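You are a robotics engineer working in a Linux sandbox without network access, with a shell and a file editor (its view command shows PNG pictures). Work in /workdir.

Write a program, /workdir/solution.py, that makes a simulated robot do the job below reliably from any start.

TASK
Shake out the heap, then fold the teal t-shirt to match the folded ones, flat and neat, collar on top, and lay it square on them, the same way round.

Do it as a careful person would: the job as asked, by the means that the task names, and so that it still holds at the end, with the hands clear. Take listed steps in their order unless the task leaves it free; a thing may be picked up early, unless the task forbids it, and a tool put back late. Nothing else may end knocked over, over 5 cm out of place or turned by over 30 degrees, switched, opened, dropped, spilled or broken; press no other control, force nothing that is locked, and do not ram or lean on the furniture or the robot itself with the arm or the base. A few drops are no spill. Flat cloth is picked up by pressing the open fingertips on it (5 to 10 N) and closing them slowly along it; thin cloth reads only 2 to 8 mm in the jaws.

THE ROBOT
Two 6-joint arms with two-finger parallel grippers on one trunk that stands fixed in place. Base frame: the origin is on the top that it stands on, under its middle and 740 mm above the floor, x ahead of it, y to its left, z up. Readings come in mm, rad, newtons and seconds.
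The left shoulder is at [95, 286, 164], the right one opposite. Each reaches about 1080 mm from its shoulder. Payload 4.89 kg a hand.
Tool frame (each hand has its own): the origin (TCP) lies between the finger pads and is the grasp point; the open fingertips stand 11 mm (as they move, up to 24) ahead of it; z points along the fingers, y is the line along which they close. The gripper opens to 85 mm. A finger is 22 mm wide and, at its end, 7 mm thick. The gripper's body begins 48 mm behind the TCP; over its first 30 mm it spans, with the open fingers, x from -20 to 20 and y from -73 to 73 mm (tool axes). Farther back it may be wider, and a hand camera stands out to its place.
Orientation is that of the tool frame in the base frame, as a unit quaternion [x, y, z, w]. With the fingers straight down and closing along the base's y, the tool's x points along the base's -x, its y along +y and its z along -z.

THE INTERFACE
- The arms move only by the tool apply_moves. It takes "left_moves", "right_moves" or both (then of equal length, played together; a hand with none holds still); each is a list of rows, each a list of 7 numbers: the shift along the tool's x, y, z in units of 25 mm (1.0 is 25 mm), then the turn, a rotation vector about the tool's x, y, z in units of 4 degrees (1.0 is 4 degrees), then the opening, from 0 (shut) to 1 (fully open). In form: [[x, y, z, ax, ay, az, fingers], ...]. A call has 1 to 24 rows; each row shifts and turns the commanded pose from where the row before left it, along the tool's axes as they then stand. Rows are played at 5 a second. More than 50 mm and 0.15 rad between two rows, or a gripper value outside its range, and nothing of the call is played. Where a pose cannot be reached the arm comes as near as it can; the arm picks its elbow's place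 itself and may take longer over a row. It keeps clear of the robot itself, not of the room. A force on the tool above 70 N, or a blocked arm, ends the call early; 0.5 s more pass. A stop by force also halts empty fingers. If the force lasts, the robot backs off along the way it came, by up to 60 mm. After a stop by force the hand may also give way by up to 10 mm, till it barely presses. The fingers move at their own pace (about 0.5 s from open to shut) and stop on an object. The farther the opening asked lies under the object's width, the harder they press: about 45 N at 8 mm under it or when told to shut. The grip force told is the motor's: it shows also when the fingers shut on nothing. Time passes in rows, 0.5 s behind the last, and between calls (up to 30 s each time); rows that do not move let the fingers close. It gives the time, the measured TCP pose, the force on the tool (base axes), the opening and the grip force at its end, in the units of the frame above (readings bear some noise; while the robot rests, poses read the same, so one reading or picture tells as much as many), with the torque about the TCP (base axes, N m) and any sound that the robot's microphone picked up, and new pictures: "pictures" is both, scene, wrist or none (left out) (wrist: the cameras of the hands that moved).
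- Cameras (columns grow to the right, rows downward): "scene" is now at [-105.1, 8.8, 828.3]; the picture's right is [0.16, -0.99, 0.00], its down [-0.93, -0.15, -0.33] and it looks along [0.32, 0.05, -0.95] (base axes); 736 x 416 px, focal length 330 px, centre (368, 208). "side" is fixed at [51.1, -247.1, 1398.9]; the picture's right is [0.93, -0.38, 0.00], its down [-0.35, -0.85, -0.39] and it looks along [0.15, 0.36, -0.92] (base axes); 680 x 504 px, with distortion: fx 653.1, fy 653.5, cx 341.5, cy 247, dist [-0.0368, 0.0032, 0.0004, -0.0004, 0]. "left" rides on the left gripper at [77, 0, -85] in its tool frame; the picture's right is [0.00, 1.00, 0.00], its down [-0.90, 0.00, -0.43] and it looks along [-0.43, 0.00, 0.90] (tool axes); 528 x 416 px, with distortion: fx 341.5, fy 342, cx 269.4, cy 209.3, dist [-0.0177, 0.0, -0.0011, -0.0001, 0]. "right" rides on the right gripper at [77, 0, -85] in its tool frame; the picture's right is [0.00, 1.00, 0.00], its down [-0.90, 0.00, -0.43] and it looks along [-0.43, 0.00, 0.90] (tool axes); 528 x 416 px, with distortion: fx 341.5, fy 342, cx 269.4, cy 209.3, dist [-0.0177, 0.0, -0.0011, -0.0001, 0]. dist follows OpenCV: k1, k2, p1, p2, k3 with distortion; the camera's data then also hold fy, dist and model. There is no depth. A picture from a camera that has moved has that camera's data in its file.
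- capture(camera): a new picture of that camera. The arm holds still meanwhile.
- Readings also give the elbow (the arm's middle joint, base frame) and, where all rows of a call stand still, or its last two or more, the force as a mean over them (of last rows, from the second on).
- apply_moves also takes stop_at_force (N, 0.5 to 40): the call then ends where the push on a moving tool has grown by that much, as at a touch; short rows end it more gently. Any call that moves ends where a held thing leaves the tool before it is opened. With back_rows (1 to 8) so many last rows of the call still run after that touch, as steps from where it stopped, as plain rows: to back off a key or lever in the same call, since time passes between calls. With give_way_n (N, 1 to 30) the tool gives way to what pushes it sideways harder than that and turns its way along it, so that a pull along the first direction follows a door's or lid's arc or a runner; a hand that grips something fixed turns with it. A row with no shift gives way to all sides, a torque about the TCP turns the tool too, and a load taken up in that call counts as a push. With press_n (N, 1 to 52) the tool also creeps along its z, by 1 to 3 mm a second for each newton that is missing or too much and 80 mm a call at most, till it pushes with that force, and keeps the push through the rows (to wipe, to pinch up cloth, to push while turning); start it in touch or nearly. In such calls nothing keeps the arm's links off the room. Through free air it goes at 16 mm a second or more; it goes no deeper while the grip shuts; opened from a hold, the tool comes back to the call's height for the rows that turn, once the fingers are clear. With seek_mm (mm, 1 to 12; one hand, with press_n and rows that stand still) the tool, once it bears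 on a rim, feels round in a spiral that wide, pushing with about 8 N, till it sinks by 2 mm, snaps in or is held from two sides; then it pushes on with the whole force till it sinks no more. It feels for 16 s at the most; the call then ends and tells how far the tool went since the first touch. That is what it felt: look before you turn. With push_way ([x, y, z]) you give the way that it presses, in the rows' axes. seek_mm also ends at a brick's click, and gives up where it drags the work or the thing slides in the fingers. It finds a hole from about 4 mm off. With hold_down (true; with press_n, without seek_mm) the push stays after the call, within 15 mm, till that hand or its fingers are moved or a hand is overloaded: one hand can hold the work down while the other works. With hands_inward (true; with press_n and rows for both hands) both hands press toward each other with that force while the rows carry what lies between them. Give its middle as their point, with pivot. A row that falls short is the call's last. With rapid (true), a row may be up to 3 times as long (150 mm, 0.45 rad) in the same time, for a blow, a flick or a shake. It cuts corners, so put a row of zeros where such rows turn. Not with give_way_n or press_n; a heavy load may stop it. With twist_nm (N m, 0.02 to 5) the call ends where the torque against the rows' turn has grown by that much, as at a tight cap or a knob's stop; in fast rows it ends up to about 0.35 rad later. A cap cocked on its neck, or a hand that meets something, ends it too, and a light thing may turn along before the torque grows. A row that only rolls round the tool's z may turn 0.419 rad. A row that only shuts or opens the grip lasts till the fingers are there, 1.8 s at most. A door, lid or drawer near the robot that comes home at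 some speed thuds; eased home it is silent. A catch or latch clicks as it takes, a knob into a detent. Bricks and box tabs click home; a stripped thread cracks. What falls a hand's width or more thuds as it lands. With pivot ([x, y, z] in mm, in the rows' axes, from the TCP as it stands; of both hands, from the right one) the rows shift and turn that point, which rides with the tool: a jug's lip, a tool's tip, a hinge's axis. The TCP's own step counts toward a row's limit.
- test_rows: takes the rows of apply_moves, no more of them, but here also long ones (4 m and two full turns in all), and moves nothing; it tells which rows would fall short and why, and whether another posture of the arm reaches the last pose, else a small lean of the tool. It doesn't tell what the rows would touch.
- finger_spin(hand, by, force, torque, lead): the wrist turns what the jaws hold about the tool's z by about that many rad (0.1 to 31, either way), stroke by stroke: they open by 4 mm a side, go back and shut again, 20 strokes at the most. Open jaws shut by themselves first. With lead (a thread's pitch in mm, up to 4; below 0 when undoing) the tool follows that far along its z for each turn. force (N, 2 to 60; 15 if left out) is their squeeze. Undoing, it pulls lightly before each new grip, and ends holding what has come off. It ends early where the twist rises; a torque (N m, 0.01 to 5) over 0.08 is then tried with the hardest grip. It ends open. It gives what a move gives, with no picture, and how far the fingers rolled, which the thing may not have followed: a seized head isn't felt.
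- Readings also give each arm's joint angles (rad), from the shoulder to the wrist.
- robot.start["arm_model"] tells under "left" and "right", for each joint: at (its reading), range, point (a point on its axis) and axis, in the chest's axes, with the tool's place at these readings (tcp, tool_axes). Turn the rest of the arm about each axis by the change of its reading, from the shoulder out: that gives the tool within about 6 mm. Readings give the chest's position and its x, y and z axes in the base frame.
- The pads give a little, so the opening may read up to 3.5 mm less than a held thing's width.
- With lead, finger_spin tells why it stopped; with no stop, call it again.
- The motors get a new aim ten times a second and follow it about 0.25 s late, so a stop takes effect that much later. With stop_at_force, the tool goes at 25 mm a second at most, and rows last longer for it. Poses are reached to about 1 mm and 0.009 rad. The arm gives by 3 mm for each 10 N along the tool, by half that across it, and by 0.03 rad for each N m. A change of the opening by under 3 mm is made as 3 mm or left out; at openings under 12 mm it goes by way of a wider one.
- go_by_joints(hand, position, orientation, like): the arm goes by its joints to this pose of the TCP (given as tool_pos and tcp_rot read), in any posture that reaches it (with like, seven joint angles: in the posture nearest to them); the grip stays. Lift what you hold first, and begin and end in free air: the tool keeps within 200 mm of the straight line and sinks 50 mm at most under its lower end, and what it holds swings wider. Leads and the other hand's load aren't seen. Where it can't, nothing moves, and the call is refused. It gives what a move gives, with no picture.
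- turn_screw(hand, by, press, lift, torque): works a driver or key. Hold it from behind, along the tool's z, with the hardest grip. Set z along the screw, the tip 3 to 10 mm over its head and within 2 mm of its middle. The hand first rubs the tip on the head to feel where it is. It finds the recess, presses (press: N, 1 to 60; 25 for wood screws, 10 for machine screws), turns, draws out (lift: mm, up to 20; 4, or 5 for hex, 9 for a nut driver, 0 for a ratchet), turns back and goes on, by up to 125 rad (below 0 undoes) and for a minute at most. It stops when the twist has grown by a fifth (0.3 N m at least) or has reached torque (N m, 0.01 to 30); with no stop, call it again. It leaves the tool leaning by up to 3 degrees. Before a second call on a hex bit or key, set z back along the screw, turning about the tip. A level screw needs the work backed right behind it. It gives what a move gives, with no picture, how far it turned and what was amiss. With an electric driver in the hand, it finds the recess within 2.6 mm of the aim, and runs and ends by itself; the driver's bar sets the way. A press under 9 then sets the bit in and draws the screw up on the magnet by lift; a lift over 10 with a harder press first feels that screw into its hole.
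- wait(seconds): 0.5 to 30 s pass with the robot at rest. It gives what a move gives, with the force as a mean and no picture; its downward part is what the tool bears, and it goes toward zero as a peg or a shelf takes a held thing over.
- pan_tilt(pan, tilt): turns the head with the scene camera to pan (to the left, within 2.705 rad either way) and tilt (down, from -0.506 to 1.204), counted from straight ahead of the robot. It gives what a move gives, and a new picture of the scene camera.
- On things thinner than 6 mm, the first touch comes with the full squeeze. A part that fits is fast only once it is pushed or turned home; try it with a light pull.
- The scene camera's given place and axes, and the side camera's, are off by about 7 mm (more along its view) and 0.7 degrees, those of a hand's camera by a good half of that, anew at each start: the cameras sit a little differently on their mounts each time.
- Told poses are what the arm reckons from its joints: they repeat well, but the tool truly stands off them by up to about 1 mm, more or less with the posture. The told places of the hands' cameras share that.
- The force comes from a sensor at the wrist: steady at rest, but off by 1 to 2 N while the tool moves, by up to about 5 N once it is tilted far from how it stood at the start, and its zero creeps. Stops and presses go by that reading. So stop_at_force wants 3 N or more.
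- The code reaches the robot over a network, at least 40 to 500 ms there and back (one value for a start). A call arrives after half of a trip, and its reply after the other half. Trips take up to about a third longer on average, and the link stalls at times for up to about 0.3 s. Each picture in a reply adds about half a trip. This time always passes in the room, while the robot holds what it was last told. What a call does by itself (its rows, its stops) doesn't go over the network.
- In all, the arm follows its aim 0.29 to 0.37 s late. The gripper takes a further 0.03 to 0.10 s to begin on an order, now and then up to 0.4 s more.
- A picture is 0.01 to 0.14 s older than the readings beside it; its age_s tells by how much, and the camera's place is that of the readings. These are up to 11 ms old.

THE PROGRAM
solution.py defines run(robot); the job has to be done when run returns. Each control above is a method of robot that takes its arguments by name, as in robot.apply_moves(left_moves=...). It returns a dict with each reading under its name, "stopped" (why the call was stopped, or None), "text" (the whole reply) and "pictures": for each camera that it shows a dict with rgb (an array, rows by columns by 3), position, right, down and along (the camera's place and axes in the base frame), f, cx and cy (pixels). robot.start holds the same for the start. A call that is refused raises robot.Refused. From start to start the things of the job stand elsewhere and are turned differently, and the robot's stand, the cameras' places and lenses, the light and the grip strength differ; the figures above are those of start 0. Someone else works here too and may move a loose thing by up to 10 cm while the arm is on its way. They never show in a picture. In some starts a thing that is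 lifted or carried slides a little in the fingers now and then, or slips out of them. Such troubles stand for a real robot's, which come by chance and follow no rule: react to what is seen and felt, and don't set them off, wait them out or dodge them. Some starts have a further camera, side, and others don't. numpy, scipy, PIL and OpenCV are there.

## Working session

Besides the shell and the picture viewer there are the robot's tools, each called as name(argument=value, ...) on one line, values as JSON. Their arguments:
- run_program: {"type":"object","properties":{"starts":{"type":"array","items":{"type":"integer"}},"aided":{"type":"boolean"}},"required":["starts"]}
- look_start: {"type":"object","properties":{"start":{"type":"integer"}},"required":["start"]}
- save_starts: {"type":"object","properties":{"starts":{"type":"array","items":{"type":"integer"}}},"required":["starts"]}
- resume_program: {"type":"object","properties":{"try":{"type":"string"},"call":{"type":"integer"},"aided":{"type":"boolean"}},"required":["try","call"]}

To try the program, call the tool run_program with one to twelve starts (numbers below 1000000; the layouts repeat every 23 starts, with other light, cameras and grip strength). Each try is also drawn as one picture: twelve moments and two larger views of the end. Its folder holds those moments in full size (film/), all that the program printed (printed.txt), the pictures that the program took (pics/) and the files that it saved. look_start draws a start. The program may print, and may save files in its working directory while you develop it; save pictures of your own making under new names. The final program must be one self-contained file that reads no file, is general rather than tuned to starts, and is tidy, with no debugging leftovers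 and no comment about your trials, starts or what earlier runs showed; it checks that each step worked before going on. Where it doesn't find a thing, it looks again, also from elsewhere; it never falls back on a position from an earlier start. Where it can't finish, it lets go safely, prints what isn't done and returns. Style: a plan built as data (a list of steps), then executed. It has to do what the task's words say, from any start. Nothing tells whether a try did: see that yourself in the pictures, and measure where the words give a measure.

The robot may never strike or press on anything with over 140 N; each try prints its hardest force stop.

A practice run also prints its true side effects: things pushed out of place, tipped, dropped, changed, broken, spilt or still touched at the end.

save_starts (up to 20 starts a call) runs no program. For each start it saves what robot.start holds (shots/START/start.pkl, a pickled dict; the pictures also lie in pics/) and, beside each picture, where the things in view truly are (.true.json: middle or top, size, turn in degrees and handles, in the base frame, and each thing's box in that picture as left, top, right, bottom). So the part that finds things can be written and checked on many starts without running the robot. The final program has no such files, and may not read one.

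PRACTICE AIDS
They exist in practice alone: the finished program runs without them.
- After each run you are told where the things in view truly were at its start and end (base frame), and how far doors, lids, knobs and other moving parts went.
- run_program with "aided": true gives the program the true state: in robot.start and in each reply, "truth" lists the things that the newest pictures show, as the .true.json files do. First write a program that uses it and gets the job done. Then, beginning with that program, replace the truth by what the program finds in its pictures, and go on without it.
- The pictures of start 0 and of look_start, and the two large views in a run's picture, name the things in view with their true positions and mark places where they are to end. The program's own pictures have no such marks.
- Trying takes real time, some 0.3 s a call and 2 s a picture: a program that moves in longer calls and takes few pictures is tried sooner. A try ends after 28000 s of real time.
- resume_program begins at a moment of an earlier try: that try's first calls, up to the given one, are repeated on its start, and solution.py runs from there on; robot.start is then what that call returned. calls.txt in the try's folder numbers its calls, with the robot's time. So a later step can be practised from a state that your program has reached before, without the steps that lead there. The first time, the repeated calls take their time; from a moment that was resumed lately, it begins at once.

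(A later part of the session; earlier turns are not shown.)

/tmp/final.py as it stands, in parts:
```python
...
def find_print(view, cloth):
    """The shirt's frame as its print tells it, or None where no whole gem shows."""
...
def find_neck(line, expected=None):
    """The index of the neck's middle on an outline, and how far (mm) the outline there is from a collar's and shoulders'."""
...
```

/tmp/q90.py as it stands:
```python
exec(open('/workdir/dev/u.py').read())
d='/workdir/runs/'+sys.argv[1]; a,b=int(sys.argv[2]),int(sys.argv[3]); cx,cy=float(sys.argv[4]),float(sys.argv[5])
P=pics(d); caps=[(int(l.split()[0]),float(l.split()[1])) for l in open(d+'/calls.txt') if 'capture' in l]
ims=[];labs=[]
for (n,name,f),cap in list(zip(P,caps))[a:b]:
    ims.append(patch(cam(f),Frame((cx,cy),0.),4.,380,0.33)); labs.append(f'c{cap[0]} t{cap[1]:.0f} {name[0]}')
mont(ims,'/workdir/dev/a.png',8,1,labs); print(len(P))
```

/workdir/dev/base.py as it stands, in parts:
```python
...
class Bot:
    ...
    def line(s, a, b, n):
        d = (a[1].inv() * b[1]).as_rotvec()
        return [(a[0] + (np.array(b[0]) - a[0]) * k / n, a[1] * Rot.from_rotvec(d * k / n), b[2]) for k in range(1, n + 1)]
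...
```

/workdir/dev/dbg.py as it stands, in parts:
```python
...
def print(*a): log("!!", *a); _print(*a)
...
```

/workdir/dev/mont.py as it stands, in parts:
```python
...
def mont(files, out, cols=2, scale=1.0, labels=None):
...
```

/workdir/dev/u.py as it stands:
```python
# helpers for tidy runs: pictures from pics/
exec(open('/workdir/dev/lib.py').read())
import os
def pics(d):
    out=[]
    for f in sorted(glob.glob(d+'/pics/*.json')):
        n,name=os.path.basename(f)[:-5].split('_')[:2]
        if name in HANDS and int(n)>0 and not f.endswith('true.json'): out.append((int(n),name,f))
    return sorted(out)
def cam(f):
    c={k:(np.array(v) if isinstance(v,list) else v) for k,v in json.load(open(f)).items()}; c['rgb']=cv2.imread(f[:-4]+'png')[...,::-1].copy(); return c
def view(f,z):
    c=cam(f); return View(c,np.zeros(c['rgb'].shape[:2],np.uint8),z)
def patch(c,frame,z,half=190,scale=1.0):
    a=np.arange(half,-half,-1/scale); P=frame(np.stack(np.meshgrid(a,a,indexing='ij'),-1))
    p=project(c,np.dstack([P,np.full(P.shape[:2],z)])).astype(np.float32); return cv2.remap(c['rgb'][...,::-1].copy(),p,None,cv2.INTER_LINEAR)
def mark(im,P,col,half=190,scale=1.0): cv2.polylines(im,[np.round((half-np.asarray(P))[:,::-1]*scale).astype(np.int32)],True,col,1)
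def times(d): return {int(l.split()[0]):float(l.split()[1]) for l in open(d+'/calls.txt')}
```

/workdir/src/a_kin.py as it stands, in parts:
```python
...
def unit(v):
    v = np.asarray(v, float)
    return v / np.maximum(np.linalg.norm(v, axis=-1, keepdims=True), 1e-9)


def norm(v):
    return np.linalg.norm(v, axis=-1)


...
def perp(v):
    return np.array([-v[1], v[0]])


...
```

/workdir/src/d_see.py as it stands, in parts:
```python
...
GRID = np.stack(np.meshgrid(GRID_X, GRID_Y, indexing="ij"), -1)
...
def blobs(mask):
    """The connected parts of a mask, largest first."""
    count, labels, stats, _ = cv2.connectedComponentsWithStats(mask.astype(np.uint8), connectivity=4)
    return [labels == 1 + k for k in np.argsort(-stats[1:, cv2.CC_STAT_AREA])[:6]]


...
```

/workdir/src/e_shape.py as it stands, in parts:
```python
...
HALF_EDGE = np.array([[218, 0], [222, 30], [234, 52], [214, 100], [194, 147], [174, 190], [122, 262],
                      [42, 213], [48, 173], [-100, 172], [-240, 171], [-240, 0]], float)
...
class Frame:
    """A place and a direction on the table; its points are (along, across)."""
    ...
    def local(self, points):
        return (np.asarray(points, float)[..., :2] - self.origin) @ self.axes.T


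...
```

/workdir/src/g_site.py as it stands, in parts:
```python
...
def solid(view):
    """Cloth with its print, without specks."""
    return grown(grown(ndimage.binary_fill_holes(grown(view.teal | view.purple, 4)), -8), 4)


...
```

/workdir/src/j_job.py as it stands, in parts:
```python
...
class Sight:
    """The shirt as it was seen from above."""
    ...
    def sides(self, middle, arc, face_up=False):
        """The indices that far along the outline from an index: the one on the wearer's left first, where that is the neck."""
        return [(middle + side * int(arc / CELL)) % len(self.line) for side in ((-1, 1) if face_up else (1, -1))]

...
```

```bash
cd /workdir; grep -n "^def hanging_ways" -A14 solution.py; grep -n "^def abreast" -A10 solution.py; grep -n "^def laden" -A8 solution.py; grep -n "^def choose_bed" -A40 solution.py; grep -n "^HALF_EDGE" -A4 solution.py; grep -n "^def side_ways" -A26 solution.py; grep -n "^FOLD_LINE\|FOLD_TAPER" solution.py; grep -n "^def fit_box" -A22 solution.py
```

```text
1048:def hanging_ways(start, frame, yaws, half, stretched):
1049-    """From a hold on points twice half apart to hanging the shirt over a frame with slack, and on to a stretch."""
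1050-    high = Hold(frame, np.clip(half - 8, 70, stretched - 30), HANG_HEIGHT, np.array(yaws))
1051-    return chained(swung(start, high), abreast(frame, yaws, [(0, HANG_HEIGHT, stretched, 0.25, 0)]))
1052-
1053-
1054-def lane_ways(lane, half, start, yaws):
1055-    """From a hold to hanging the shirt over the lane."""
1056-    return hanging_ways(start, Frame(lane([FAR_END - 70, 0]), lane.angle), yaws, half, FULL_STRETCH)
1057-
1058-
1059-def spreading_ways(lane, yaws, half, end, end_half):
1060-    """Lays the hanging shirt down toward the robot, so that what hangs lowest lies at the lane's far end."""
1061-    start = FAR_END + HANG_HEIGHT - np.interp(half, [180, 250], [480, 385])
1062-    end, end_half = max(end, start - HANG_HEIGHT + 25), min(half, end_half)
997:def abreast(frame, yaws, stops):
998-    """Ways of both hands side by side. A stop is (along, height, half span, wrists' lean apart, fingers' lean ahead)."""
999-    return [[Station(at(frame([along, side * half]), height), yaw, np.array([0.3 * apart + ahead, -side * apart]) @ frame.axes)
1000-             for along, height, half, apart, ahead in stops] for side, yaw in zip((1, -1), yaws)]
1001-
1002-
1003-def chained(*pairs):
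1004-    return [[station for pair in pairs for station in pair[k]] for k in range(2)]
1005-
1006-
1007-def swung(start, end, apart=0.25):
1023:def laden(ways, beyond, length, floor):
1024-    """The ways of two hands with cloth of a length hanging between them and some way beyond."""
1025-    loads = []
1026-    for left, right in zip(*ways):
1027-        tops = np.linspace(left.tip, right.tip, 9) + np.outer(np.linspace(beyond, -beyond, 9), unit(left.tip - right.tip))
1028-        loads.append((tops - 50 * UP, np.c_[tops[:, :2], np.maximum(floor + 20, tops[:, 2] - length + 20)], np.full(9, 20.0)))
1029-    return [[station._replace(load=load) for station, load in zip(way, loads)] for way in ways]
1030-
1031-
1293:def choose_bed(site, play=18.0):
1294-    """Where the shirt is laid flat and folded, though it may land some way off."""
1295-    def efforts(bed):
1296-        yaws, hands = np.full(2, bed.angle + np.pi / 2), hands_for(bed)
1297-        yield site.plan(bed_ways(bed, yaws, 170), [EITHER_WAY] * 2, hands)[0]
1298-        yield plan_stack(site, Frame(bed([15, 0]), bed.angle))[0]
1299-        for miss in play * CORNERS:
1300-            cost, poses = plan_half_fold(site, Frame(bed(miss), bed.angle), both_sides([-235.0, 108.0]), 232)
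1301-            yield cost / 4 if poses else cost
1302-        for side in (1, -1):
1303-            shirt = Frame(bed([0, side * play]), bed.angle)
1304-            yield first_plan(site, ((2 * rank, *side_ways(shirt, side, [grip, CORNER_GRIP])) for rank, grip in enumerate(SLEEVE_GRIPS)
1305-                                    if site.pinch_turns(shirt(grip * [1, side]), bed.angle)))[0]
1306-        retake = [[pinch_at(grip, yaws[0]), Station(at(grip, 130), yaws[0])] for grip in bed(both_sides(SHOULDER_GRIP))]
1307-        yield min(6, site.plan(retake, [EDGE_TURNS] * 2, hands)[0])
1308-
1309-    return cheapest(bed_frames(site), efforts) or (choose_bed(site, 0.0) if play else None)
1310-
1311-
1312-def roomy_sites(site):
1313-    """The site as it is and as it would be with the board pushed aside, the one with most room for least pushing first."""
1314-    found = []
1315-    for offset in itertools.product(range(-240, 241, 60), repeat=2):
1316-        goal = site.pile(offset)
1317-        if norm(goal - WORK_MIDDLE) + 1 > norm(site.pile.origin - WORK_MIDDLE) and plan_pushes(site, goal) is not None:
1318-            moved = Site(site.table, Frame(goal, site.pile.angle))
1319-            if plan_pushes(moved, site.pile.origin) is not None:
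1320-                reach = max(norm(goal - SHOULDER[hand][:2]) for hand in HANDS)
1321-                found.append((bed_frames(moved, 8)[0][0] + lane_frames(moved, 8)[0][0] + 0.8 * np.count_nonzero(offset)
1322-                              + norm(offset) / 400 + (max(0, reach - 950) / 40) ** 2, len(found), moved))
1323-    return [moved for _, _, moved in sorted(found)]
1324-
1325-
1326-# ---------------------------------------------------------------- the job
1327-
1328-BODY = both_sides(HALF_EDGE[8:11], 12)
1329-HEM = resampled(np.array([[-240.0, 150.0], [-240.0, -150.0]]), 12)
1330-SHOULDERS = both_sides(HALF_EDGE[:5], 12)
1331-ENDS = np.vstack([HEM, SHOULDERS])[abs(np.vstack([HEM, SHOULDERS])[:, 1]) < 85]
1332-OPEN_SIDE, FOLDED_SIDE = resampled(HALF_EDGE[8:11], 10), Frame((0, FOLD_LINE), FOLD_TAPER)(np.outer(range(-220, 160, 10), [1, 0]))
1333-STICKS_OUT, SLEEVES_OUT = FOLD_LINE + 38, 188.0
745:HALF_EDGE = np.array([[218, 0], [222, 30], [234, 52], [214, 100], [194, 147], [174, 190], [122, 262],
746-                      [42, 213], [48, 173], [-100, 172], [-240, 171], [-240, 0]], float)
747-EDGE = np.vstack([HALF_EDGE, HALF_EDGE[-2:0:-1] * [1, -1]])
748-
749-
1130:def side_ways(shirt, side, grips):
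1131-    """Folds the points grips of one side, as (along, out), over the fold line; with the turns that their pinches allow."""
1132-    line = Frame((0, FOLD_LINE + FOLD_ROLL), FOLD_TAPER)
1133-    return ([fold_way(*shirt(np.array([grip, line(line.local(grip) * [1, -1])]) * [1, side]), shirt.angle, 16) for grip in grips],
1134-            [corner_turns(side) if along < -190 else EDGE_TURNS for along, _ in grips])
1135-
1136-
1137-def plan_half_fold(site, shirt, corners, top):
1138-    """Folds the hem, pinched near its corners, up to the top; a corner that stands out is drawn in."""
1139-    def way(corner, lean, turn, along, inward):
1140-        side = np.sign(corner[1])
1141-        end = [top + HEM_OVER - along, side * (min(abs(corner[1]), FOLD_LINE + 6) - inward)]
1142-        return fold_way(shirt(corner + [along, -side * inward]), shirt(end), shirt.angle + np.pi / 2 - side * turn, 26, lean)
1143-
1144-    options = sorted((left[0] + right[0] + 6 * (FOLD_LEAN - lean), lean, left, right)
1145-                     for lean, left, right in itertools.product((FOLD_LEAN, 0.0), HEM_PINCHES, HEM_PINCHES))
1146-    return first_plan(site, ((penalty, [way(corner, lean, *pinch) for corner, pinch in zip(corners, pair)], None) for penalty, lean, *pair in options))
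1147-
1148-
1149-def stack_ways(fold, pile, most_lean):
1150-    """Turns the packet over like a page, from the frame at the middle of its fold onto the pile."""
1151-    yaws, landing = np.full(2, fold.angle + np.pi / 2), Frame(pile(LANDING.origin), pile.angle + LANDING.angle)
1152-    turned = yaws + wrap(landing.angle - fold.angle)
1153-    taken = abreast(fold, yaws, [(10, 12, STACK_HALF, 0.1, 0.24), (74, 170, STACK_HALF, 0.1, 0)])
1154-    carried = swung(Hold(Frame(fold([124, 0]), fold.angle), STACK_HALF, 335, yaws),
1155-                    Hold(Frame(landing([140, 0]), landing.angle), STACK_HALF, 335, turned), 0.1)
1156-    laid = abreast(landing, turned, [(along * PACKET_HANG, PILE_TOP + up * PACKET_HANG, STACK_HALF, 0.1, -most_lean * lean) for along, up, lean in
954:FOLD_LINE, FOLD_TAPER, FOLD_ROLL, FOLD_LEAN = 98.0, 0.012, 7.0, 0.6
1132:    line = Frame((0, FOLD_LINE + FOLD_ROLL), FOLD_TAPER)
1332:OPEN_SIDE, FOLDED_SIDE = resampled(HALF_EDGE[8:11], 10), Frame((0, FOLD_LINE), FOLD_TAPER)(np.outer(range(-220, 160, 10), [1, 0]))
773:def fit_box(line, frame):
774-    """The rectangle that an outline follows, as its frame and half sizes, and how far each point lies outside it."""
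775-    def misses(guess):
776-        return (abs(Frame(guess[:2], guess[2] / 200).local(line)) - guess[3:]).max(1)
777-
778-    low, high = np.percentile(frame.local(line), [8, 92], axis=0)
779-    best = optimize.least_squares(misses, [*frame((low + high) / 2), 200 * frame.angle, *(high - low) / 2], loss="soft_l1", f_scale=4.0)
780-    return Frame(best.x[:2], best.x[2] / 200), best.x[3:], best.fun
781-
782-
783-# ---------------------------------------------------------------- the table and the pile
784-
785-PILE_HALF, PILE_TOP = np.array([122.0, 107.0]), 50.0
786-BOARD_HALF = np.array([150.0, 128.0])
787-PRINT_AT, COLLAR_AT = 35.0, -105.0
788-CORNERS = np.array([[1, 1], [-1, 1], [-1, -1], [1, -1]], float)
789-
790-
791-def rim(half, step=40.0):
792-    return resampled(CORNERS[[0, 1, 2, 3, 0]] * half, step)[:-1]
793-
794-
795-def solid(view):
```

```bash
cd /workdir; grep -n "def send" -A32 solution.py; grep -n "    def go" -A28 solution.py; grep -n "    def travel" -A45 solution.py; python3 /tmp/q90.py 029_start222 0 48 330 60; sed -n 1,400p runs/029_start222/calls.txt | awk '{printf "%s:%s%s ", $1,$2,substr($4,1,1)}'
```

```text
301:    def send(self, rows, **options):
302-        self.call("apply_moves", **{hand + "_moves": np.asarray(rows[hand], float).tolist() for hand in rows}, **options)
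303-        self.opening.update({hand: float(rows[hand][-1][6]) for hand in rows})
304-        return self.now["stopped"]
305-
306-    def lines(self, ways):
307-        return {hand: through([self.pose(hand)] + list(poses)) for hand, poses in ways.items()}
308-
309-    def can_go(self, ways):
310-        return self.track_room(self.lines(ways)) >= -8
311-
312-    def go(self, ways, **options):
313-        """Takes each hand straight through its list of poses."""
314-        if not self.can_go(ways):
315-            raise Trouble("no room for the arms on this way")
316-        self.play(self.lines(ways), **options)
317-
318-    def shift(self, offsets, **options):
319-        self.go({hand: [(self.place(hand) + offset, self.axes(hand))] for hand, offset in offsets.items()}, **options)
320-
321-    def grip(self, openings):
322-        self.send({hand: [[0] * 6 + [opening]] for hand, opening in openings.items()})
323-
324-    def free_way(self, goals, floor):
325-        """Joint tracks to the goal poses, with the tools above a floor and the arms clear of the pile."""
326-        ends = {hand: (self.joints(hand), inverse(hand, *goal)[0]) for hand, goal in goals.items()}
327-        if not all(np.isfinite(end).all() for _, end in ends.values()):
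328-            raise Trouble("a pose is out of reach")
329-        share = np.linspace(0, 1, 25)[:, None]
330-        best = (-1e9, None)
331-        for attempt in range(600):
332-            tracks, room = {}, 1e3
333-            for hand, (start, end) in ends.items():
312:    def go(self, ways, **options):
313-        """Takes each hand straight through its list of poses."""
314-        if not self.can_go(ways):
315-            raise Trouble("no room for the arms on this way")
316-        self.play(self.lines(ways), **options)
317-
318-    def shift(self, offsets, **options):
319-        self.go({hand: [(self.place(hand) + offset, self.axes(hand))] for hand, offset in offsets.items()}, **options)
320-
321-    def grip(self, openings):
322-        self.send({hand: [[0] * 6 + [opening]] for hand, opening in openings.items()})
323-
324-    def free_way(self, goals, floor):
325-        """Joint tracks to the goal poses, with the tools above a floor and the arms clear of the pile."""
326-        ends = {hand: (self.joints(hand), inverse(hand, *goal)[0]) for hand, goal in goals.items()}
327-        if not all(np.isfinite(end).all() for _, end in ends.values()):
328-            raise Trouble("a pose is out of reach")
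329-        share = np.linspace(0, 1, 25)[:, None]
330-        best = (-1e9, None)
331-        for attempt in range(600):
332-            tracks, room = {}, 1e3
333-            for hand, (start, end) in ends.items():
334-                reach = min(attempt, 60) / 60 * np.array([0.7, 0.5, 0.6, 0.6, 0.5, 0.0])
335-                timing = share ** np.exp(self.dice.normal() * min(attempt, 20) / 40)
336-                tracks[hand] = start + timing * (end - start) + np.sin(np.pi * share) * self.dice.normal(size=6) * reach
337-                places, _, links = forward(hand, tracks[hand])
338-                limit = np.minimum(floor, np.minimum(places[0, 2] + norm(places[:, :2] - places[0, :2]),
339-                                                     places[-1, 2] + norm(places[:, :2] - places[-1, :2])))
340-                room = min(room, (places[:, 2] - limit).min() + 32)
352:    def travel(self, goals, floor=120.0, **options):
353-        """Takes the hands to poses by a free way in joint space."""
354-        tracks = {}
355-        for hand, q in self.free_way(goals, floor).items():
356-            places, axes, _ = forward(hand, q)
357-            places[0], axes[0] = self.pose(hand)
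358-            tracks[hand] = (places, axes)
359-        self.play(tracks, speed=500.0, **options)
360-
361-
362-# ---------------------------------------------------------------- ways of the fingertips
363-# A way is a list of stations. A station's lean is a level vector that points where the fingers point;
364-# its length is their angle from the plumb line. Its load is the capsules of hanging cloth that the arm
365-# should not brush. None in a way stands for the hand as it is.
366-
367-Station = collections.namedtuple("Station", "tip yaw lean pinch load", defaults=((0.0, 0.0), False, None))
368-Choices = collections.namedtuple("Choices", "places axes starts ends offsets costs joints")
369-
370-TIP_AHEAD, OPEN_TIP_AHEAD, HOVER = 22.0, 11.0, 40.0
371-ASIDE = {hand: (at((230, 770 * SIDE[hand]), 330), fingers_down(0.9 * SIDE[hand])) for hand in HANDS}
372-REST = {hand: (at((500, 470 * SIDE[hand]), 300), fingers_down(0.0)) for hand in HANDS}
373-END_POSES = {hand: [(at((510, 190 * SIDE[hand]), 320), fingers_down(0.0)), (at((60, 800 * SIDE[hand]), 330), fingers_down(1.57 * SIDE[hand]))]
374-             for hand in HANDS}
375-PARKED = {hand: inverse(hand, *ASIDE[hand])[0] for hand in HANDS}
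376-LEANS = [[0.0, 0.0]] + [size * heading(k * np.pi / 4) for size in (0.18, 0.36, 0.58, 0.8) for k in range(8)]
377-FREEDOM = np.array([[*lean, twist] for twist in (0.0, 0.55, -0.55) for lean in LEANS])
378-FINGER_CORNERS = np.array([[x, side * y, z] for x in (-11, 11) for side in (-1, 1) for y, z in ((24, TIP_AHEAD), (64, -40))])
379-PINCH_LEANS = np.array([0.0, 0.15, -0.15, 0.3, -0.3, 0.45, -0.45, 0.6, -0.6, 0.72, -0.72])
380-
381-
382-def leaning(yaws, leans):
383-    """Tool axes for yaws and leans."""
384-    return spin(np.c_[leans[:, 1], -leans[:, 0], 0 * yaws]) @ spin(np.outer(yaws, UP)) @ fingers_down(0.0)
385-
386-
387-def yaw_of(axes):
388-    swing = np.cross(axes[:, 2], -UP)
389-    upright = spin(unit(swing) * np.arctan2(norm(swing), -axes[2, 2])) @ axes
390-    return bearing(-upright[:, 0])
391-
392-
393-def shortfall(room):
394-    return np.maximum(0, 28 - room) / 25 + 100 * (room < LEAST_ROOM)
395-
396-
397-def standing(hand, q):
41
1:2.5a 2:3.8p 3:6.7a 4:6.8c 5:39.2a 6:39.4c 7:43.2a 8:44.2a 9:50.0a 10:52.4a 11:55.7a 12:59.2a 13:60.4a 14:61.6a 15:64.8a 16:64.9c 17:67.6a 18:67.7c 19:70.4a 20:70.5c 21:73.0a 22:74.2a 23:77.8a 24:86.1a 25:87.5a 26:90.2a 27:90.3c 28:122.6a 29:123.6a 30:130.6a 31:133.0a 32:136.2a 33:139.7a 34:140.9a 35:142.2a 36:144.4a 37:144.5c 38:147.7a 39:148.8a 40:156.2a 41:159.9a 42:163.3a 43:166.5a 44:176.5a 45:180.7a 46:181.9a 47:183.7a 48:186.8a 49:186.9c 50:189.9a 51:190.8a 52:198.2a 53:200.8a 54:203.9a 55:207.1a 56:221.3a 57:225.9a 58:227.1a 59:228.3a 60:231.7a 61:231.8c 62:234.6a 63:235.6a 64:243.0a 65:246.8a 66:249.7a 67:252.9a 68:259.9a 69:263.9a 70:265.1a 71:267.1a 72:270.4a 73:270.5c 74:273.1a 75:275.6a 76:282.8a 77:285.2a 78:287.6a 79:290.8a 80:305.3a 81:309.7a 82:310.9a 83:312.1a 84:315.6a 85:315.8c 86:319.6a 87:320.7a 88:328.2a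 89:330.9a 90:333.4a 91:336.6a 92:344.2a 93:347.9a 94:349.1a 95:350.4a 96:352.7a 97:352.8c 98:356.4a 99:357.4a 100:364.4a 101:367.0a 102:369.1a 103:372.3a 104:375.6a 105:379.2a 106:380.4a 107:381.6a 108:384.0a 109:384.1c 110:387.0a 111:388.1a 112:395.5a 113:398.3a 114:400.2a 115:403.4a 116:417.6a 117:422.1a 118:423.5a 119:424.7a 120:428.5a 121:428.6c 122:430.6a 123:430.7c 124:434.4a 125:435.5a 126:439.1a 127:441.6a 128:443.8a 129:446.9a 130:458.9a 131:463.0a 132:464.2a 133:465.4a 134:468.6a 135:468.7c 136:472.6a 137:474.6a 138:481.8a 139:485.3a 140:487.7a 141:490.9a 142:494.2a 143:497.9a 144:499.1a 145:500.3a 146:503.3a 147:503.4c 148:507.0a 149:507.9a 150:515.0a 151:518.0a 152:519.1a 153:520.4a 154:522.7a 155:522.8c 156:527.3a 157:529.2a 158:536.2a 159:538.9a 160:540.3a 161:541.5a 162:544.6a 163:544.7c 164:548.1a 165:549.1a 166:551.9a 167:556.3a 168:557.5a 169:558.7a 170:561.7a 171:561.8c 172:564.3a 173:564.4c 174:568.4a 175:569.4a 176:576.4a 177:582.0a 178:583.4a 179:587.0a 180:588.6a 181:589.8a 182:592.7a 183:592.8c 184:596.0a 185:598.4a 186:599.6a 187:600.6a 188:601.8a 189:603.5a 190:609.3a 191:610.7a 192:618.1a 193:621.3a 194:624.5a 195:627.9a 196:629.0a 197:630.3a 198:633.1a 199:633.2c 200:635.5a 201:635.6c 202:638.5a 203:639.5a 204:646.9a 205:649.2a 206:652.5a 207:656.0a 208:657.1a 209:658.4a 210:660.6a 211:660.9c 212:664.0a 213:665.0a 214:672.6a 215:675.4a 216:678.2a 217:681.4a 218:690.1a 219:694.8a 220:696.0a 221:698.5a 222:701.7a 223:701.8c 224:705.2a 225:706.4a 226:713.8a 227:718.5a 228:721.8a 229:726.0a 230:733.9a 231:738.9a 232:740.1a 233:741.7a 234:745.0a 235:745.1c 236:749.0a 237:750.0a 238:757.0a 239:759.5a 240:763.7a 241:766.9a 242:770.7a 243:772.1a 244:773.3a 245:777.7a 246:778.8p 247:781.6a 248:781.7c 249:785.2a 250:786.2a 251:793.6a 252:796.4a 253:802.9a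 254:806.1a 255:815.2a 256:819.9a 257:821.1a 258:822.7a 259:826.0a 260:826.1c 261:831.9a 262:833.0a 263:840.0a 264:843.0a 265:846.8a 266:850.0a 267:857.7a 268:861.8a 269:863.0a 270:865.2a 271:866.6a 272:869.1a 273:870.3a 274:870.5c 275:873.2a 276:874.2a 277:881.4a 278:884.0a 279:886.5a 280:889.7a 281:903.9a 282:908.4a 283:909.5a 284:910.8a 285:914.3a 286:914.4c 287:917.4a 288:918.6a 289:925.8a 290:928.2a 291:932.6a 292:935.9a 293:944.6a 294:948.8a 295:950.0a 296:951.6a 297:955.1a 298:955.2c 299:958.0a 300:959.0a 301:962.0a 302:965.6a 303:969.2a 304:970.2a 305:977.8a 306:982.0a 307:984.0a 308:987.2a 309:998.5a 310:1003.0a 311:1004.2a 312:1005.8a 313:1008.6a 314:1008.7c 315:1012.5a 316:1013.6a 317:1020.8a 318:1023.3a 319:1025.8a 320:1029.0a 321:1035.8a 322:1039.6a 323:1040.8a 324:1042.0a 325:1044.3a 326:1044.4c 327:1048.1a 328:1049.2a 329:1056.1a 330:1059.1a 331:1061.2a 332:1062.4a 333:1064.9a 334:1065.0c 335:1073.3a 336:1074.3a 337:1081.3a 338:1084.3a 339:1085.5a 340:1087.0a 341:1087.6a 342:1091.9a 343:1092.0c 344:1096.8a 345:1097.8a 346:1104.9a 347:1109.5a 348:1110.7a 349:1112.5a 350:1114.0a 351:1115.0a 352:1118.0a 353:1118.1c 354:1120.5a 355:1120.6c 356:1125.2a 357:1126.3a 358:1129.5a 359:1136.0a 360:1137.7a 361:1141.3a 362:1142.5a 363:1143.7a 364:1146.4a 365:1146.5c 366:1149.1a 367:1149.2c 368:1151.3a 369:1152.7a 370:1156.3a 371:1164.5a 372:1165.9a 373:1170.6a 374:1170.7c 375:1173.8a 
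```

View /workdir/dev/a.png

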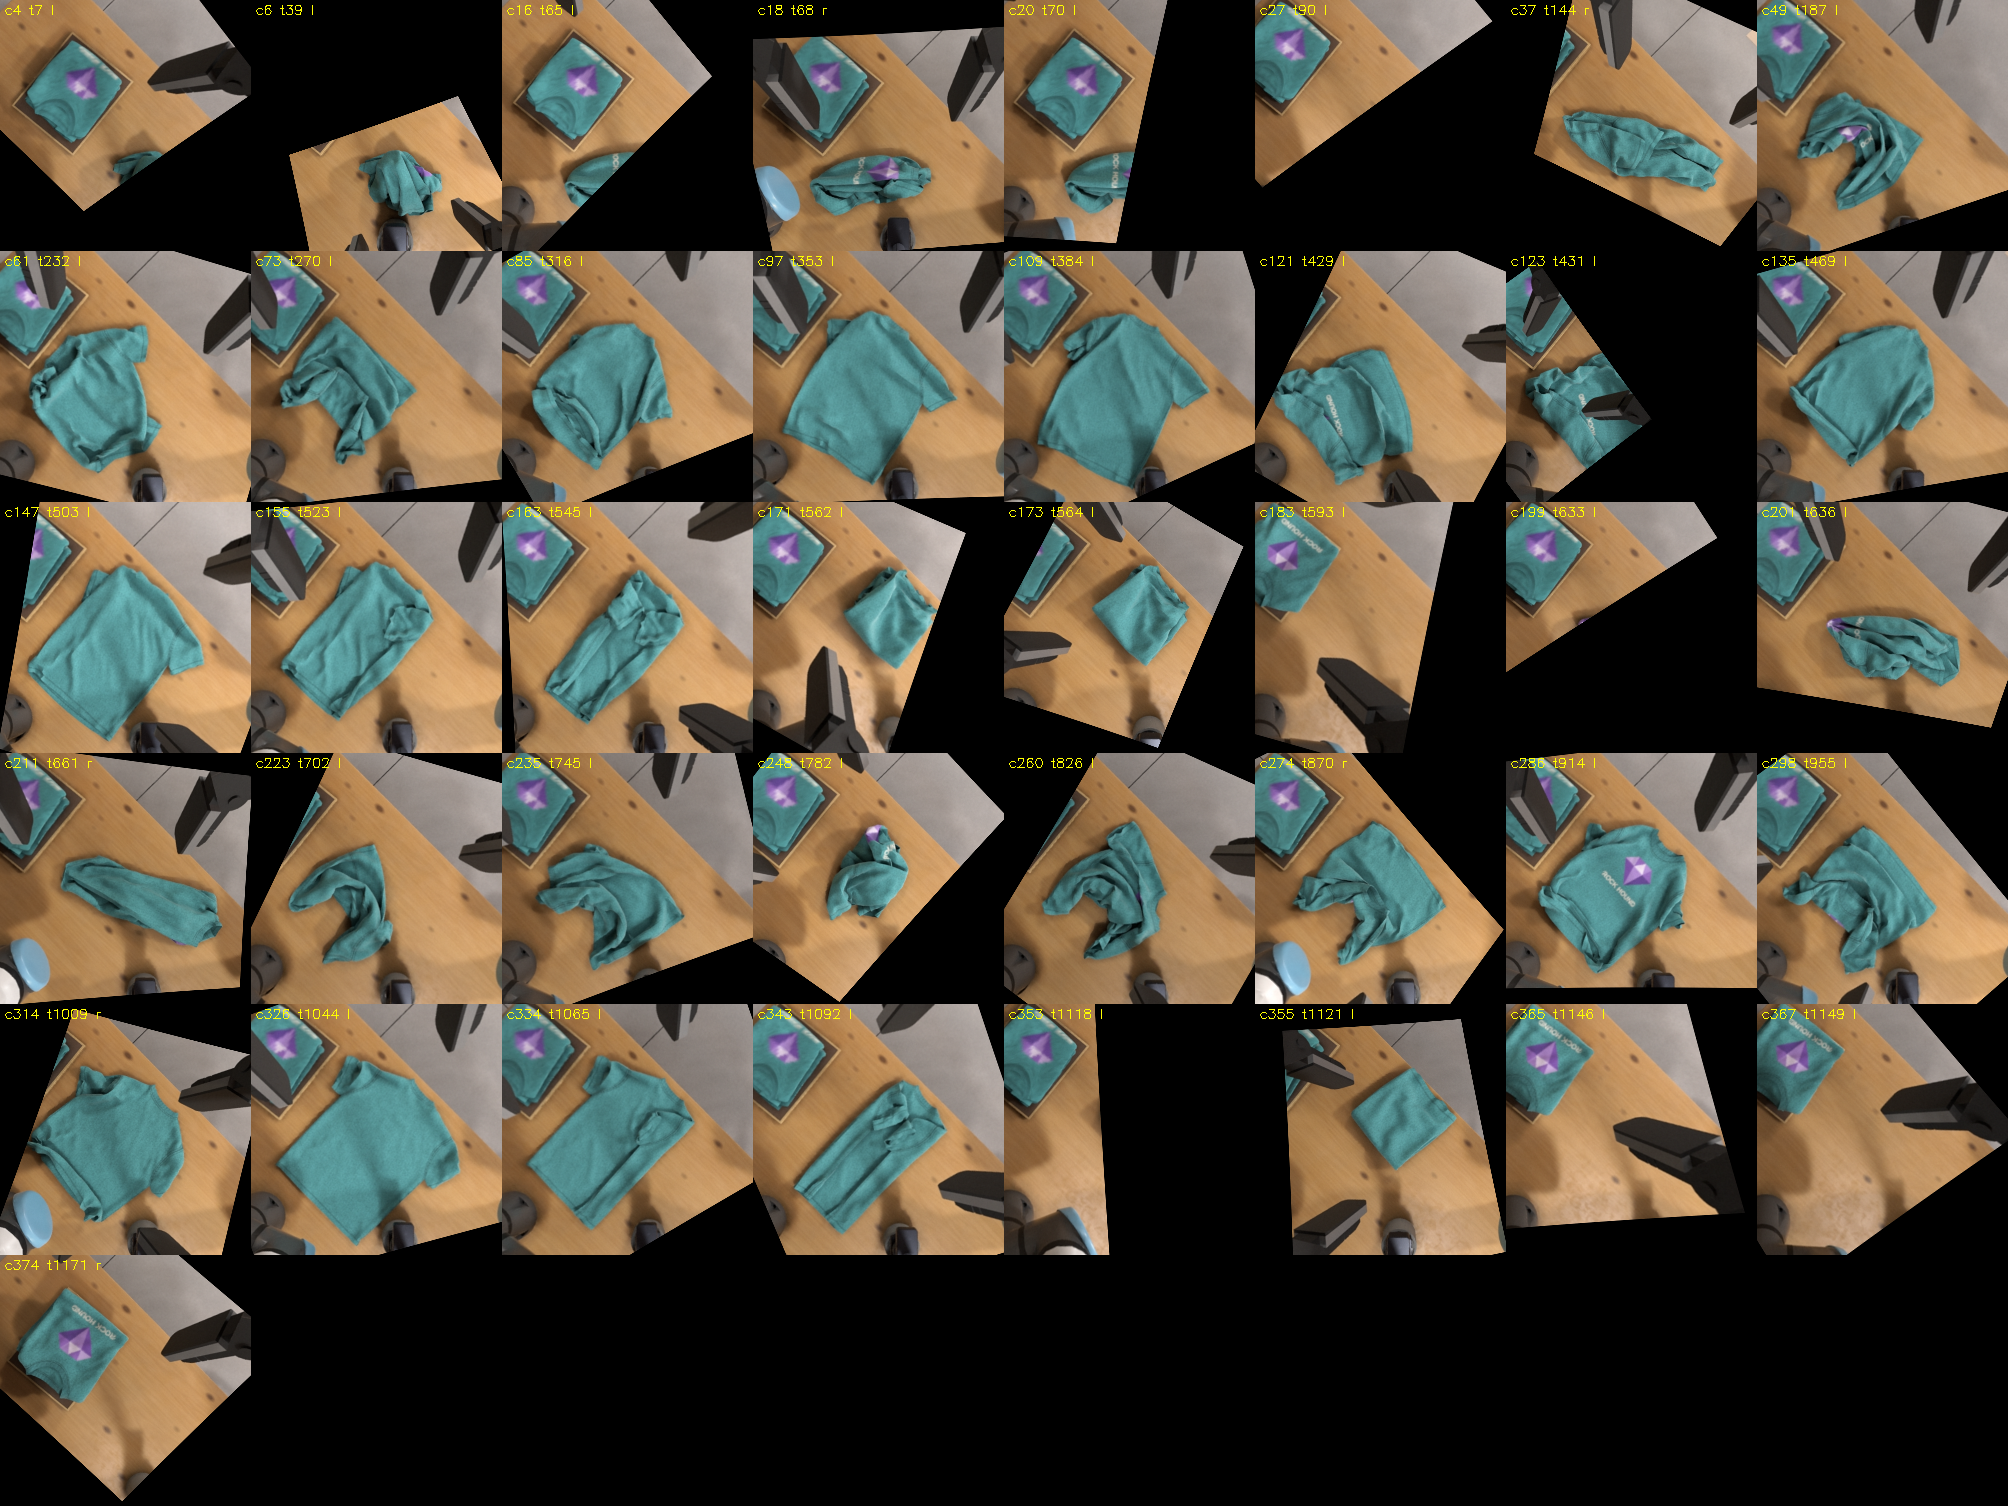

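```bash
cd /workdir; grep -n "^class Eyes" -A75 solution.py; grep -n "    def play" -A30 solution.py; grep -n "^class View" -A32 solution.py; grep -n "^def solid" -A6 solution.py; cat dev/mock.py | head -60; ls src
```

```text
679:class Eyes(Hands):
680-    """Looks at places on the table with the cameras."""
681-
682-    def __init__(self, robot):
683-        super().__init__(robot)
684-        self.mounts = {}
685-        for hand in HANDS:
686-            camera, (place, axes) = robot.start["pictures"][hand], self.pose(hand)
687-            self.mounts[hand] = {**camera, "position": axes.T @ (camera["position"] - place),
688-                                 **{axis: axes.T @ camera[axis] for axis in ("right", "down", "along")}}
689-
690-    def hand_view(self, hand, height):
691-        camera = self.call("capture", camera=hand)["pictures"][hand]
692-        return View(camera, robot_cover(self, hand, camera), height)
693-
694-    def head_view(self, target, height):
695-        toward = np.asarray(target, float) - self.robot.start["pictures"]["scene"]["position"]
696-        tilt = min(1.2, np.arctan2(-toward[2], norm(toward[:2])))
697-        camera = self.call("pan_tilt", pan=0.5 * bearing(toward), tilt=float(tilt))["pictures"]["scene"]
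698-        return View(camera, robot_cover(self, "scene", camera), height)
699-
700-    def lookouts(self, hand, points):
701-        """Poses from which a hand's camera sees the points past the arms, the other one at rest, and their costs."""
702-        mount, count = self.mounts[hand], 2500
703-        middle = (points.min(0) + points.max(0)) / 2
704-        eyes = middle + self.dice.uniform([-130, -130, 300], [130, 130, 680], (count, 3))
705-        along = unit(middle + self.dice.uniform(-150, 150, (count, 3)) * [1, 1, 0] - eyes)
706-        right = unit(np.cross(along, np.c_[heading(self.dice.uniform(-np.pi, np.pi, count)).T, np.zeros(count)]))
707-        axes = np.stack([right, np.cross(along, right), along], -1) @ np.array([mount[k] for k in ("right", "down", "along")])
708-        axes = Rotation.from_matrix(axes).as_matrix()
709-        places = eyes - axes @ mount["position"]
710-        u, v = np.moveaxis(project(mount, (points - places[:, None]) @ axes), -1, 0)
711-        rows, columns = mount["rgb"].shape[:2]
712-        tip_u, tip_v = project(mount, [13, 38, 14])
713-        hidden = (v > tip_v - 6) & (abs(u - mount["cx"]) > tip_u - mount["cx"] - 6)
714-        cost = 20 * (hidden | (u < 6) | (v < 6) | (u > columns - 6) | (v > rows - 6)).mean(1)
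715-        cost += (eyes[:, 2] - middle[2]) / 500 + 3 * norm((eyes - middle)[:, :2]) / (eyes[:, 2] - middle[2])
716-        best = np.argsort(cost)[:400]
717-        places, axes, eyes, cost = places[best], axes[best], eyes[best], cost[best]
718-        q = inverse(hand, places, axes)
719-        links, others = links_at(hand, q), links_at(OTHER[hand], inverse(OTHER[hand], *REST[OTHER[hand]]))
720-        room = np.minimum(own_room(hand, q), room_between(links, others))
721-        if self.keep_off is not None:
722-            room = np.minimum(room, gap(part(links, slice(3, 11)), self.keep_off))
723-        cost += shortfall(room) + 0.08 * np.nan_to_num(norm(q - self.joints(hand)))
724-        for point in points:
725-            ray = (eyes[:, None], point[None, None], np.zeros(1))
726-            cost += 20 / len(points) * (np.min([gap(ray, part(links, slice(0, 7))), gap(ray, others), gap(ray, MAST)], 0) < 0)
727-        return places, axes, cost
728-
729-    def look(self, points, height):
730-        """A view of points on the table from above, by the hand that sees them best; both hands end open."""
731-        points, options = np.c_[points, np.full(len(points), height)], []
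732-        for hand in HANDS:
733-            places, axes, cost = self.lookouts(hand, points)
734-            options += [(cost[k], hand, {hand: (places[k], axes[k]), OTHER[hand]: REST[OTHER[hand]]}) for k in np.argsort(cost)[:4]]
735-        for _, hand, goals in sorted(options, key=lambda option: option[0]):
736-            with contextlib.suppress(Trouble):
737-                self.travel(goals, opening=dict.fromkeys(HANDS, 1.0), rest=1)
738-                return self.hand_view(hand, height)
739-        raise Trouble("no place to look from")
740-
741-
742-# ---------------------------------------------------------------- the shirt's shape
743-
744-# Half of the flat shirt's edge as (along, across) in mm, from the back of the neck to the hem.
745-HALF_EDGE = np.array([[218, 0], [222, 30], [234, 52], [214, 100], [194, 147], [174, 190], [122, 262],
746-                      [42, 213], [48, 173], [-100, 172], [-240, 171], [-240, 0]], float)
747-EDGE = np.vstack([HALF_EDGE, HALF_EDGE[-2:0:-1] * [1, -1]])
748-
749-
750-class Frame:
751-    """A place and a direction on the table; its points are (along, across)."""
752-
753-    def __init__(self, origin, angle):
754-        self.origin, self.angle = np.asarray(origin, float)[:2], float(angle)
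275:    def play(self, tracks, opening=None, speed=240.0, rest=0, **options):
276-        """Plays tracks that begin at the hands' present poses, at a speed in mm a second."""
277-        pace = speed / 5
278-        self.opening.update(opening or {})
279-        if pace > ROW_MM:
280-            options["rapid"] = True
281-        for _ in range(7):
282-            tracks, rows = paced(tracks, pace, ROW_RAD * max(1.0, pace / ROW_MM)), {}
283-            for hand, track in tracks.items():
284-                shifts, turns = steps_of(track)
285-                steps = np.vstack([np.hstack([shifts / 25, np.degrees(turns) / 4]), np.zeros((rest, 6))])[:ROWS_A_CALL]
286-                rows[hand] = np.hstack([steps, np.full((len(steps), 1), self.opening[hand])])
287-            stopped = self.send(rows, **options)
288-            if stopped and "stop_at_force" not in options:
289-                raise Trouble(stopped)
290-            misses = np.max([norm(places - self.place(hand)) + 50 * norm(axes - self.axes(hand)).max(1)
291-                             for hand, (places, axes) in tracks.items()], 0)
292-            if stopped or misses[-1] < (6 if len(misses) > ROWS_A_CALL + 1 else 15):
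293-                return
294-            reached = int(np.argmin(misses))
295-            if reached == 0 or misses[reached] > 45:
296-                break
297-            onward = min(reached + (1 if reached == ROWS_A_CALL else 2), len(misses) - 1)
298-            tracks = self.lines({hand: list(zip(*track))[onward:] for hand, track in tracks.items()})
299-        raise Trouble("an arm fell short")
300-
301-    def send(self, rows, **options):
302-        self.call("apply_moves", **{hand + "_moves": np.asarray(rows[hand], float).tolist() for hand in rows}, **options)
303-        self.opening.update({hand: float(rows[hand][-1][6]) for hand in rows})
304-        return self.now["stopped"]
305-
652:class View:
653-    """A picture laid onto a level plane."""
654-
655-    def __init__(self, camera, cover, height):
656-        self.camera, self.cover, self.height = camera, cover, height
657-        self.eye = np.asarray(camera["position"], float)
658-        pixels = project(camera, np.dstack([GRID, np.full(GRID.shape[:2], height)])).astype(np.float32)
659-        self.rgb = cv2.remap(camera["rgb"], pixels, None, cv2.INTER_LINEAR)
660-        self.seen = cv2.remap(1 - cover, pixels, None, cv2.INTER_NEAREST) > 0
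661-        self.teal, self.purple, self.wood = (mask & self.seen for mask in colours(self.rgb))
662-
663-    def level(self, height):
664-        return View(self.camera, self.cover, height)
665-
666-    def hide(self, points):
667-        """Takes what lies behind the body with these corner points as not seen."""
668-        cast = self.eye + (points - self.eye) * ((self.eye[2] - self.height) / (self.eye[2] - points[:, 2]))[:, None]
669-        self.seen = self.seen & ~filled(cv2.convexHull(cast[:, :2].astype(np.float32))[:, 0])
670-        self.teal, self.purple, self.wood = (mask & self.seen for mask in (self.teal, self.purple, self.wood))
671-        return self
672-
673-    def add(self, other):
674-        """Fills in from another view what this one does not show."""
675-        for name in ("teal", "purple", "wood", "seen"):
676-            setattr(self, name, np.where(self.seen, getattr(self, name), getattr(other, name)))
677-
678-
679-class Eyes(Hands):
680-    """Looks at places on the table with the cameras."""
681-
682-    def __init__(self, robot):
683-        super().__init__(robot)
684-        self.mounts = {}
795:def solid(view):
796-    """Cloth with its print, without specks."""
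797-    return grown(grown(ndimage.binary_fill_holes(grown(view.teal | view.purple, 4)), -8), 4)
798-
799-
800-def find_table(view):
801-    """Signed distance to the edge of the wooden top that the robot stands on."""
"""Stand-in for the robot with painted pictures: checks control flow and that calls are well formed."""
import os, runpy, time
exec(open('/workdir/dev/lib.py').read())
def texture(f):
    v=load(f); m=max(blobs(solid(v)),key=lambda b:area(b&(norm(GRID-[380,-60])<200))); return v.rgb,m
class Mock:
    class Refused(Exception): pass
    def __init__(s, n):
        s.start=pickle.load(open(f'/workdir/shots/{n}/start.pkl','rb')); s.st=dict(s.start); s.eyes=Eyes(s)
        v,table,s.pile=site_of(n); s.bg=np.where((table>0)[...,None],np.uint8([170,125,80]),np.uint8([130,125,125]))
        m=solid(v)&~filled(s.pile(CORNERS*(PILE_HALF+45)))&(table>0); s.cloth=[(blobs(m)[0],(50,125,125))]
        s.D=texture('/workdir/runs/012_start14/p025_right.pkl'); s.sides=set(); s.cam=dict(s.start['pictures']['scene']); s.cpu=time.process_time()
    def out(s,**k): return {**s.st,'pictures':{},'stopped':None,**k}
    def frames(s):
        f=sys._getframe(); d={}
        while f: d.setdefault(f.f_code.co_name,f.f_locals); f=f.f_back
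        return d
    def released(s):
        d=s.frames(); job=d['run']['job']; T=(50,125,125)
        if 'lay_line' in d:
            F=job.trail; s.cloth=[(filled(F([[-235,0],[-100,50],[100,70],[235,0],[0,-60]]))&(job.site.posts>0),T)]
        elif 'spread_once' in d:
            F=Frame(job.lane([-35,0]),job.lane.angle); m=filled(F(EDGE*[1,1])); P=F.local(GRID); m&=(P[...,0]>-130)&(job.site.posts>0)
            s.cloth=[(m,T)]+([(filled(F(GEM+[GEM_AT,0])),(120,70,170))] if int(os.environ.get('UP',1)) else [])
        elif 'lay_flat' in d: s.F=Frame(job.bed.origin+[4,-6],job.bed.angle+.03); s.sides=set(); s.cloth=[(filled(s.F(EDGE)),T)]
        elif 'fold_side' in d:
            s.sides.add(d['fold_side']['side']); E=EDGE.copy(); E[:,1]=np.clip(E[:,1],-107 if -1 in s.sides else -999,107 if 1 in s.sides else 999); s.cloth=[(filled(s.F(E)),T)]
        elif 'fold_half' in d: s.cloth=[(filled(s.F(CORNERS*[117,107]+[117,0])),T)]
        elif 'stack' in d: s.cloth=[]
    def apply_moves(s,**k):
        lim=3 if k.get('rapid') else 1; opened=False; pushing='push' in s.frames() and 'stop_at_force' in k; part=0.45 if 'stop_at_force' in k and not pushing else 1
        for h in HANDS:
            rows=k.get(h+'_moves')
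            if not rows: continue
            assert len(rows)<=24
            p0=p=np.array(s.st[h+'_tool_pos'],float); R=Rotation.from_quat(s.st[h+'_tcp_rot']).as_matrix()
            for r in rows:
                r=np.array(r); assert norm(r[:3])*25<=50*lim and np.radians(norm(r[3:6])*4)<=0.15*lim and 0<=r[6]<=1, r
                p=p+R@r[:3]*25*part; R=R@spin(np.radians(r[3:6]*4)*part)
            q=inverse(h,p,R)[0]; opened|=s.st[h+'_width']<10 and rows[-1][6]>0
            s.st.update({h+'_tool_pos':p.tolist(),h+'_tcp_rot':Rotation.from_matrix(R).as_quat().tolist(),h+'_joint angles':np.insert(q,2,0).tolist(),h+'_width':max(4.5,85*rows[-1][6])})
            n=len(rows)
            if pushing and k['stop_at_force']==30:
                mv=(p-p0)[:2]; s.pile=Frame(s.pile.origin+mv*(1-19/norm(mv)),s.pile.angle+0.03)
        s.st['clock']+=0.7+0.2*n
        if opened: s.released()
        return s.out(stopped='force' if 'stop_at_force' in k and not pushing else None)
    def render(s,cam):
        d=s.frames()
        top=s.bg.copy()
        for m,c in s.cloth: top[m]=c[m] if np.ndim(c)==3 else c
        pile=np.zeros_like(top); pile[filled(s.pile(CORNERS*PILE_HALF))]=(50,125,125); pile[filled(s.pile(GEM*[-1,1]+[35,0]))]=(120,70,170)
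        h,w=cam['rgb'].shape[:2]; u,v=np.meshgrid(np.arange(w),np.arange(h)); cam={**cam,'dist':[0.]*5,'fy':cam['f']}
        ray=np.asarray(cam['along'])+((u-cam['cx'])/cam['f'])[...,None]*cam['right']+((v-cam['cy'])/cam['f'])[...,None]*cam['down']
        def at_z(im,z):
            P=cam['position']+ray*((z-cam['position'][2])/np.minimum(ray[...,2],-1e-3))[...,None]; c=((P[...,:2]-CORNER)/CELL).astype(np.float32)
            return cv2.remap(im,c[...,1],c[...,0],cv2.INTER_NEAREST)
        a,b=at_z(top,4),at_z(pile,45); cam['rgb']=np.where(b.any(-1,keepdims=True),b,a); return cam
    def capture(s,camera):
        m=s.eyes.mounts[camera]; p=np.array(s.st[camera+'_tool_pos']); R=Rotation.from_quat(s.st[camera+'_tcp_rot']).as_matrix()
a_kin.py
b_move.py
c_hold.py
d_see.py
e_shape.py
g_site.py
h_cloth.py
i_ways.py
j_job.py
```

```bash
cd /workdir; cat > /tmp/q91.py <<'E'
exec(open('/workdir/dev/u.py').read())
ims=[];labs=[]
for run,pile,calls in (('029_start229',Frame((186,-214),0.),(81,105,129,153,201,237,261,357,405,429)),('028_start213',Frame((150,-260),0.),(116,140,403))):
    d='/workdir/runs/'+run; P=pics(d); caps=[int(l.split()[0]) for l in open(d+'/calls.txt') if 'capture' in l]
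    for c in calls:
        f=P[caps.index(c)][2]; v=view(f,4.); m=solid(v)&(GRID[...,1]>-95)|solid(v)&(GRID[...,0]>370); cl=blobs(m)[0]; s=Sight(v,cl)
        pr=find_print(v,cl); neck,mis=find_neck(s.line,pr(HALF_EDGE[0]) if pr else s.line[np.argmax(s.line[:,0])])
        F=Frame((380,40),0.); im=patch(cam(f),F,4.,280,0.55); out=[]
        for arc,col in ((197,(0,0,255)),(160,(0,255,255)),(135,(0,255,0)),(115,(255,255,255))):
            g=s.line[s.sides(neck,arc)]; n=perp(unit(g[0]-g[1])); out.append((arc,int(abs((s.line[neck]-g[0])@n)),int(norm(g[0]-g[1])/2)))
            mark(im,F.local(g),col,280,0.55)
        print(run,c,round(mis,1),out); ims.append(im); labs.append(f'{run[-3:]} c{c}')
mont(ims,'/workdir/dev/a.png',5,1,labs)
E
python3 /tmp/q91.py
```

```text
029_start229 81 0.7 [(197, 84, 147), (160, 51, 133), (135, 30, 119), (115, 17, 104)]
029_start229 105 0.7 [(197, 73, 154), (160, 44, 136), (135, 24, 119), (115, 12, 104)]
029_start229 129 2.1 [(197, 75, 145), (160, 46, 126), (135, 24, 112), (115, 9, 99)]
029_start229 153 1.5 [(197, 83, 148), (160, 52, 130), (135, 31, 116), (115, 17, 101)]
029_start229 201 0.9 [(197, 64, 160), (160, 38, 137), (135, 21, 119), (115, 9, 103)]
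029_start229 237 2.2 [(197, 78, 142), (160, 45, 128), (135, 24, 114), (115, 10, 99)]
029_start229 261 2.2 [(197, 64, 155), (160, 37, 132), (135, 19, 113), (115, 6, 99)]
029_start229 357 1.5 [(197, 46, 172), (160, 32, 140), (135, 19, 120), (115, 9, 102)]
029_start229 405 0.9 [(197, 74, 159), (160, 46, 137), (135, 27, 119), (115, 15, 103)]
029_start229 429 1.0 [(197, 70, 161), (160, 43, 138), (135, 25, 120), (115, 13, 104)]
028_start213 116 1.0 [(197, 68, 159), (160, 44, 134), (135, 25, 117), (115, 13, 101)]
028_start213 140 2.6 [(197, 73, 146), (160, 42, 129), (135, 22, 112), (115, 7, 99)]
028_start213 403 0.7 [(197, 53, 175), (160, 34, 144), (135, 22, 122), (115, 13, 104)]
```

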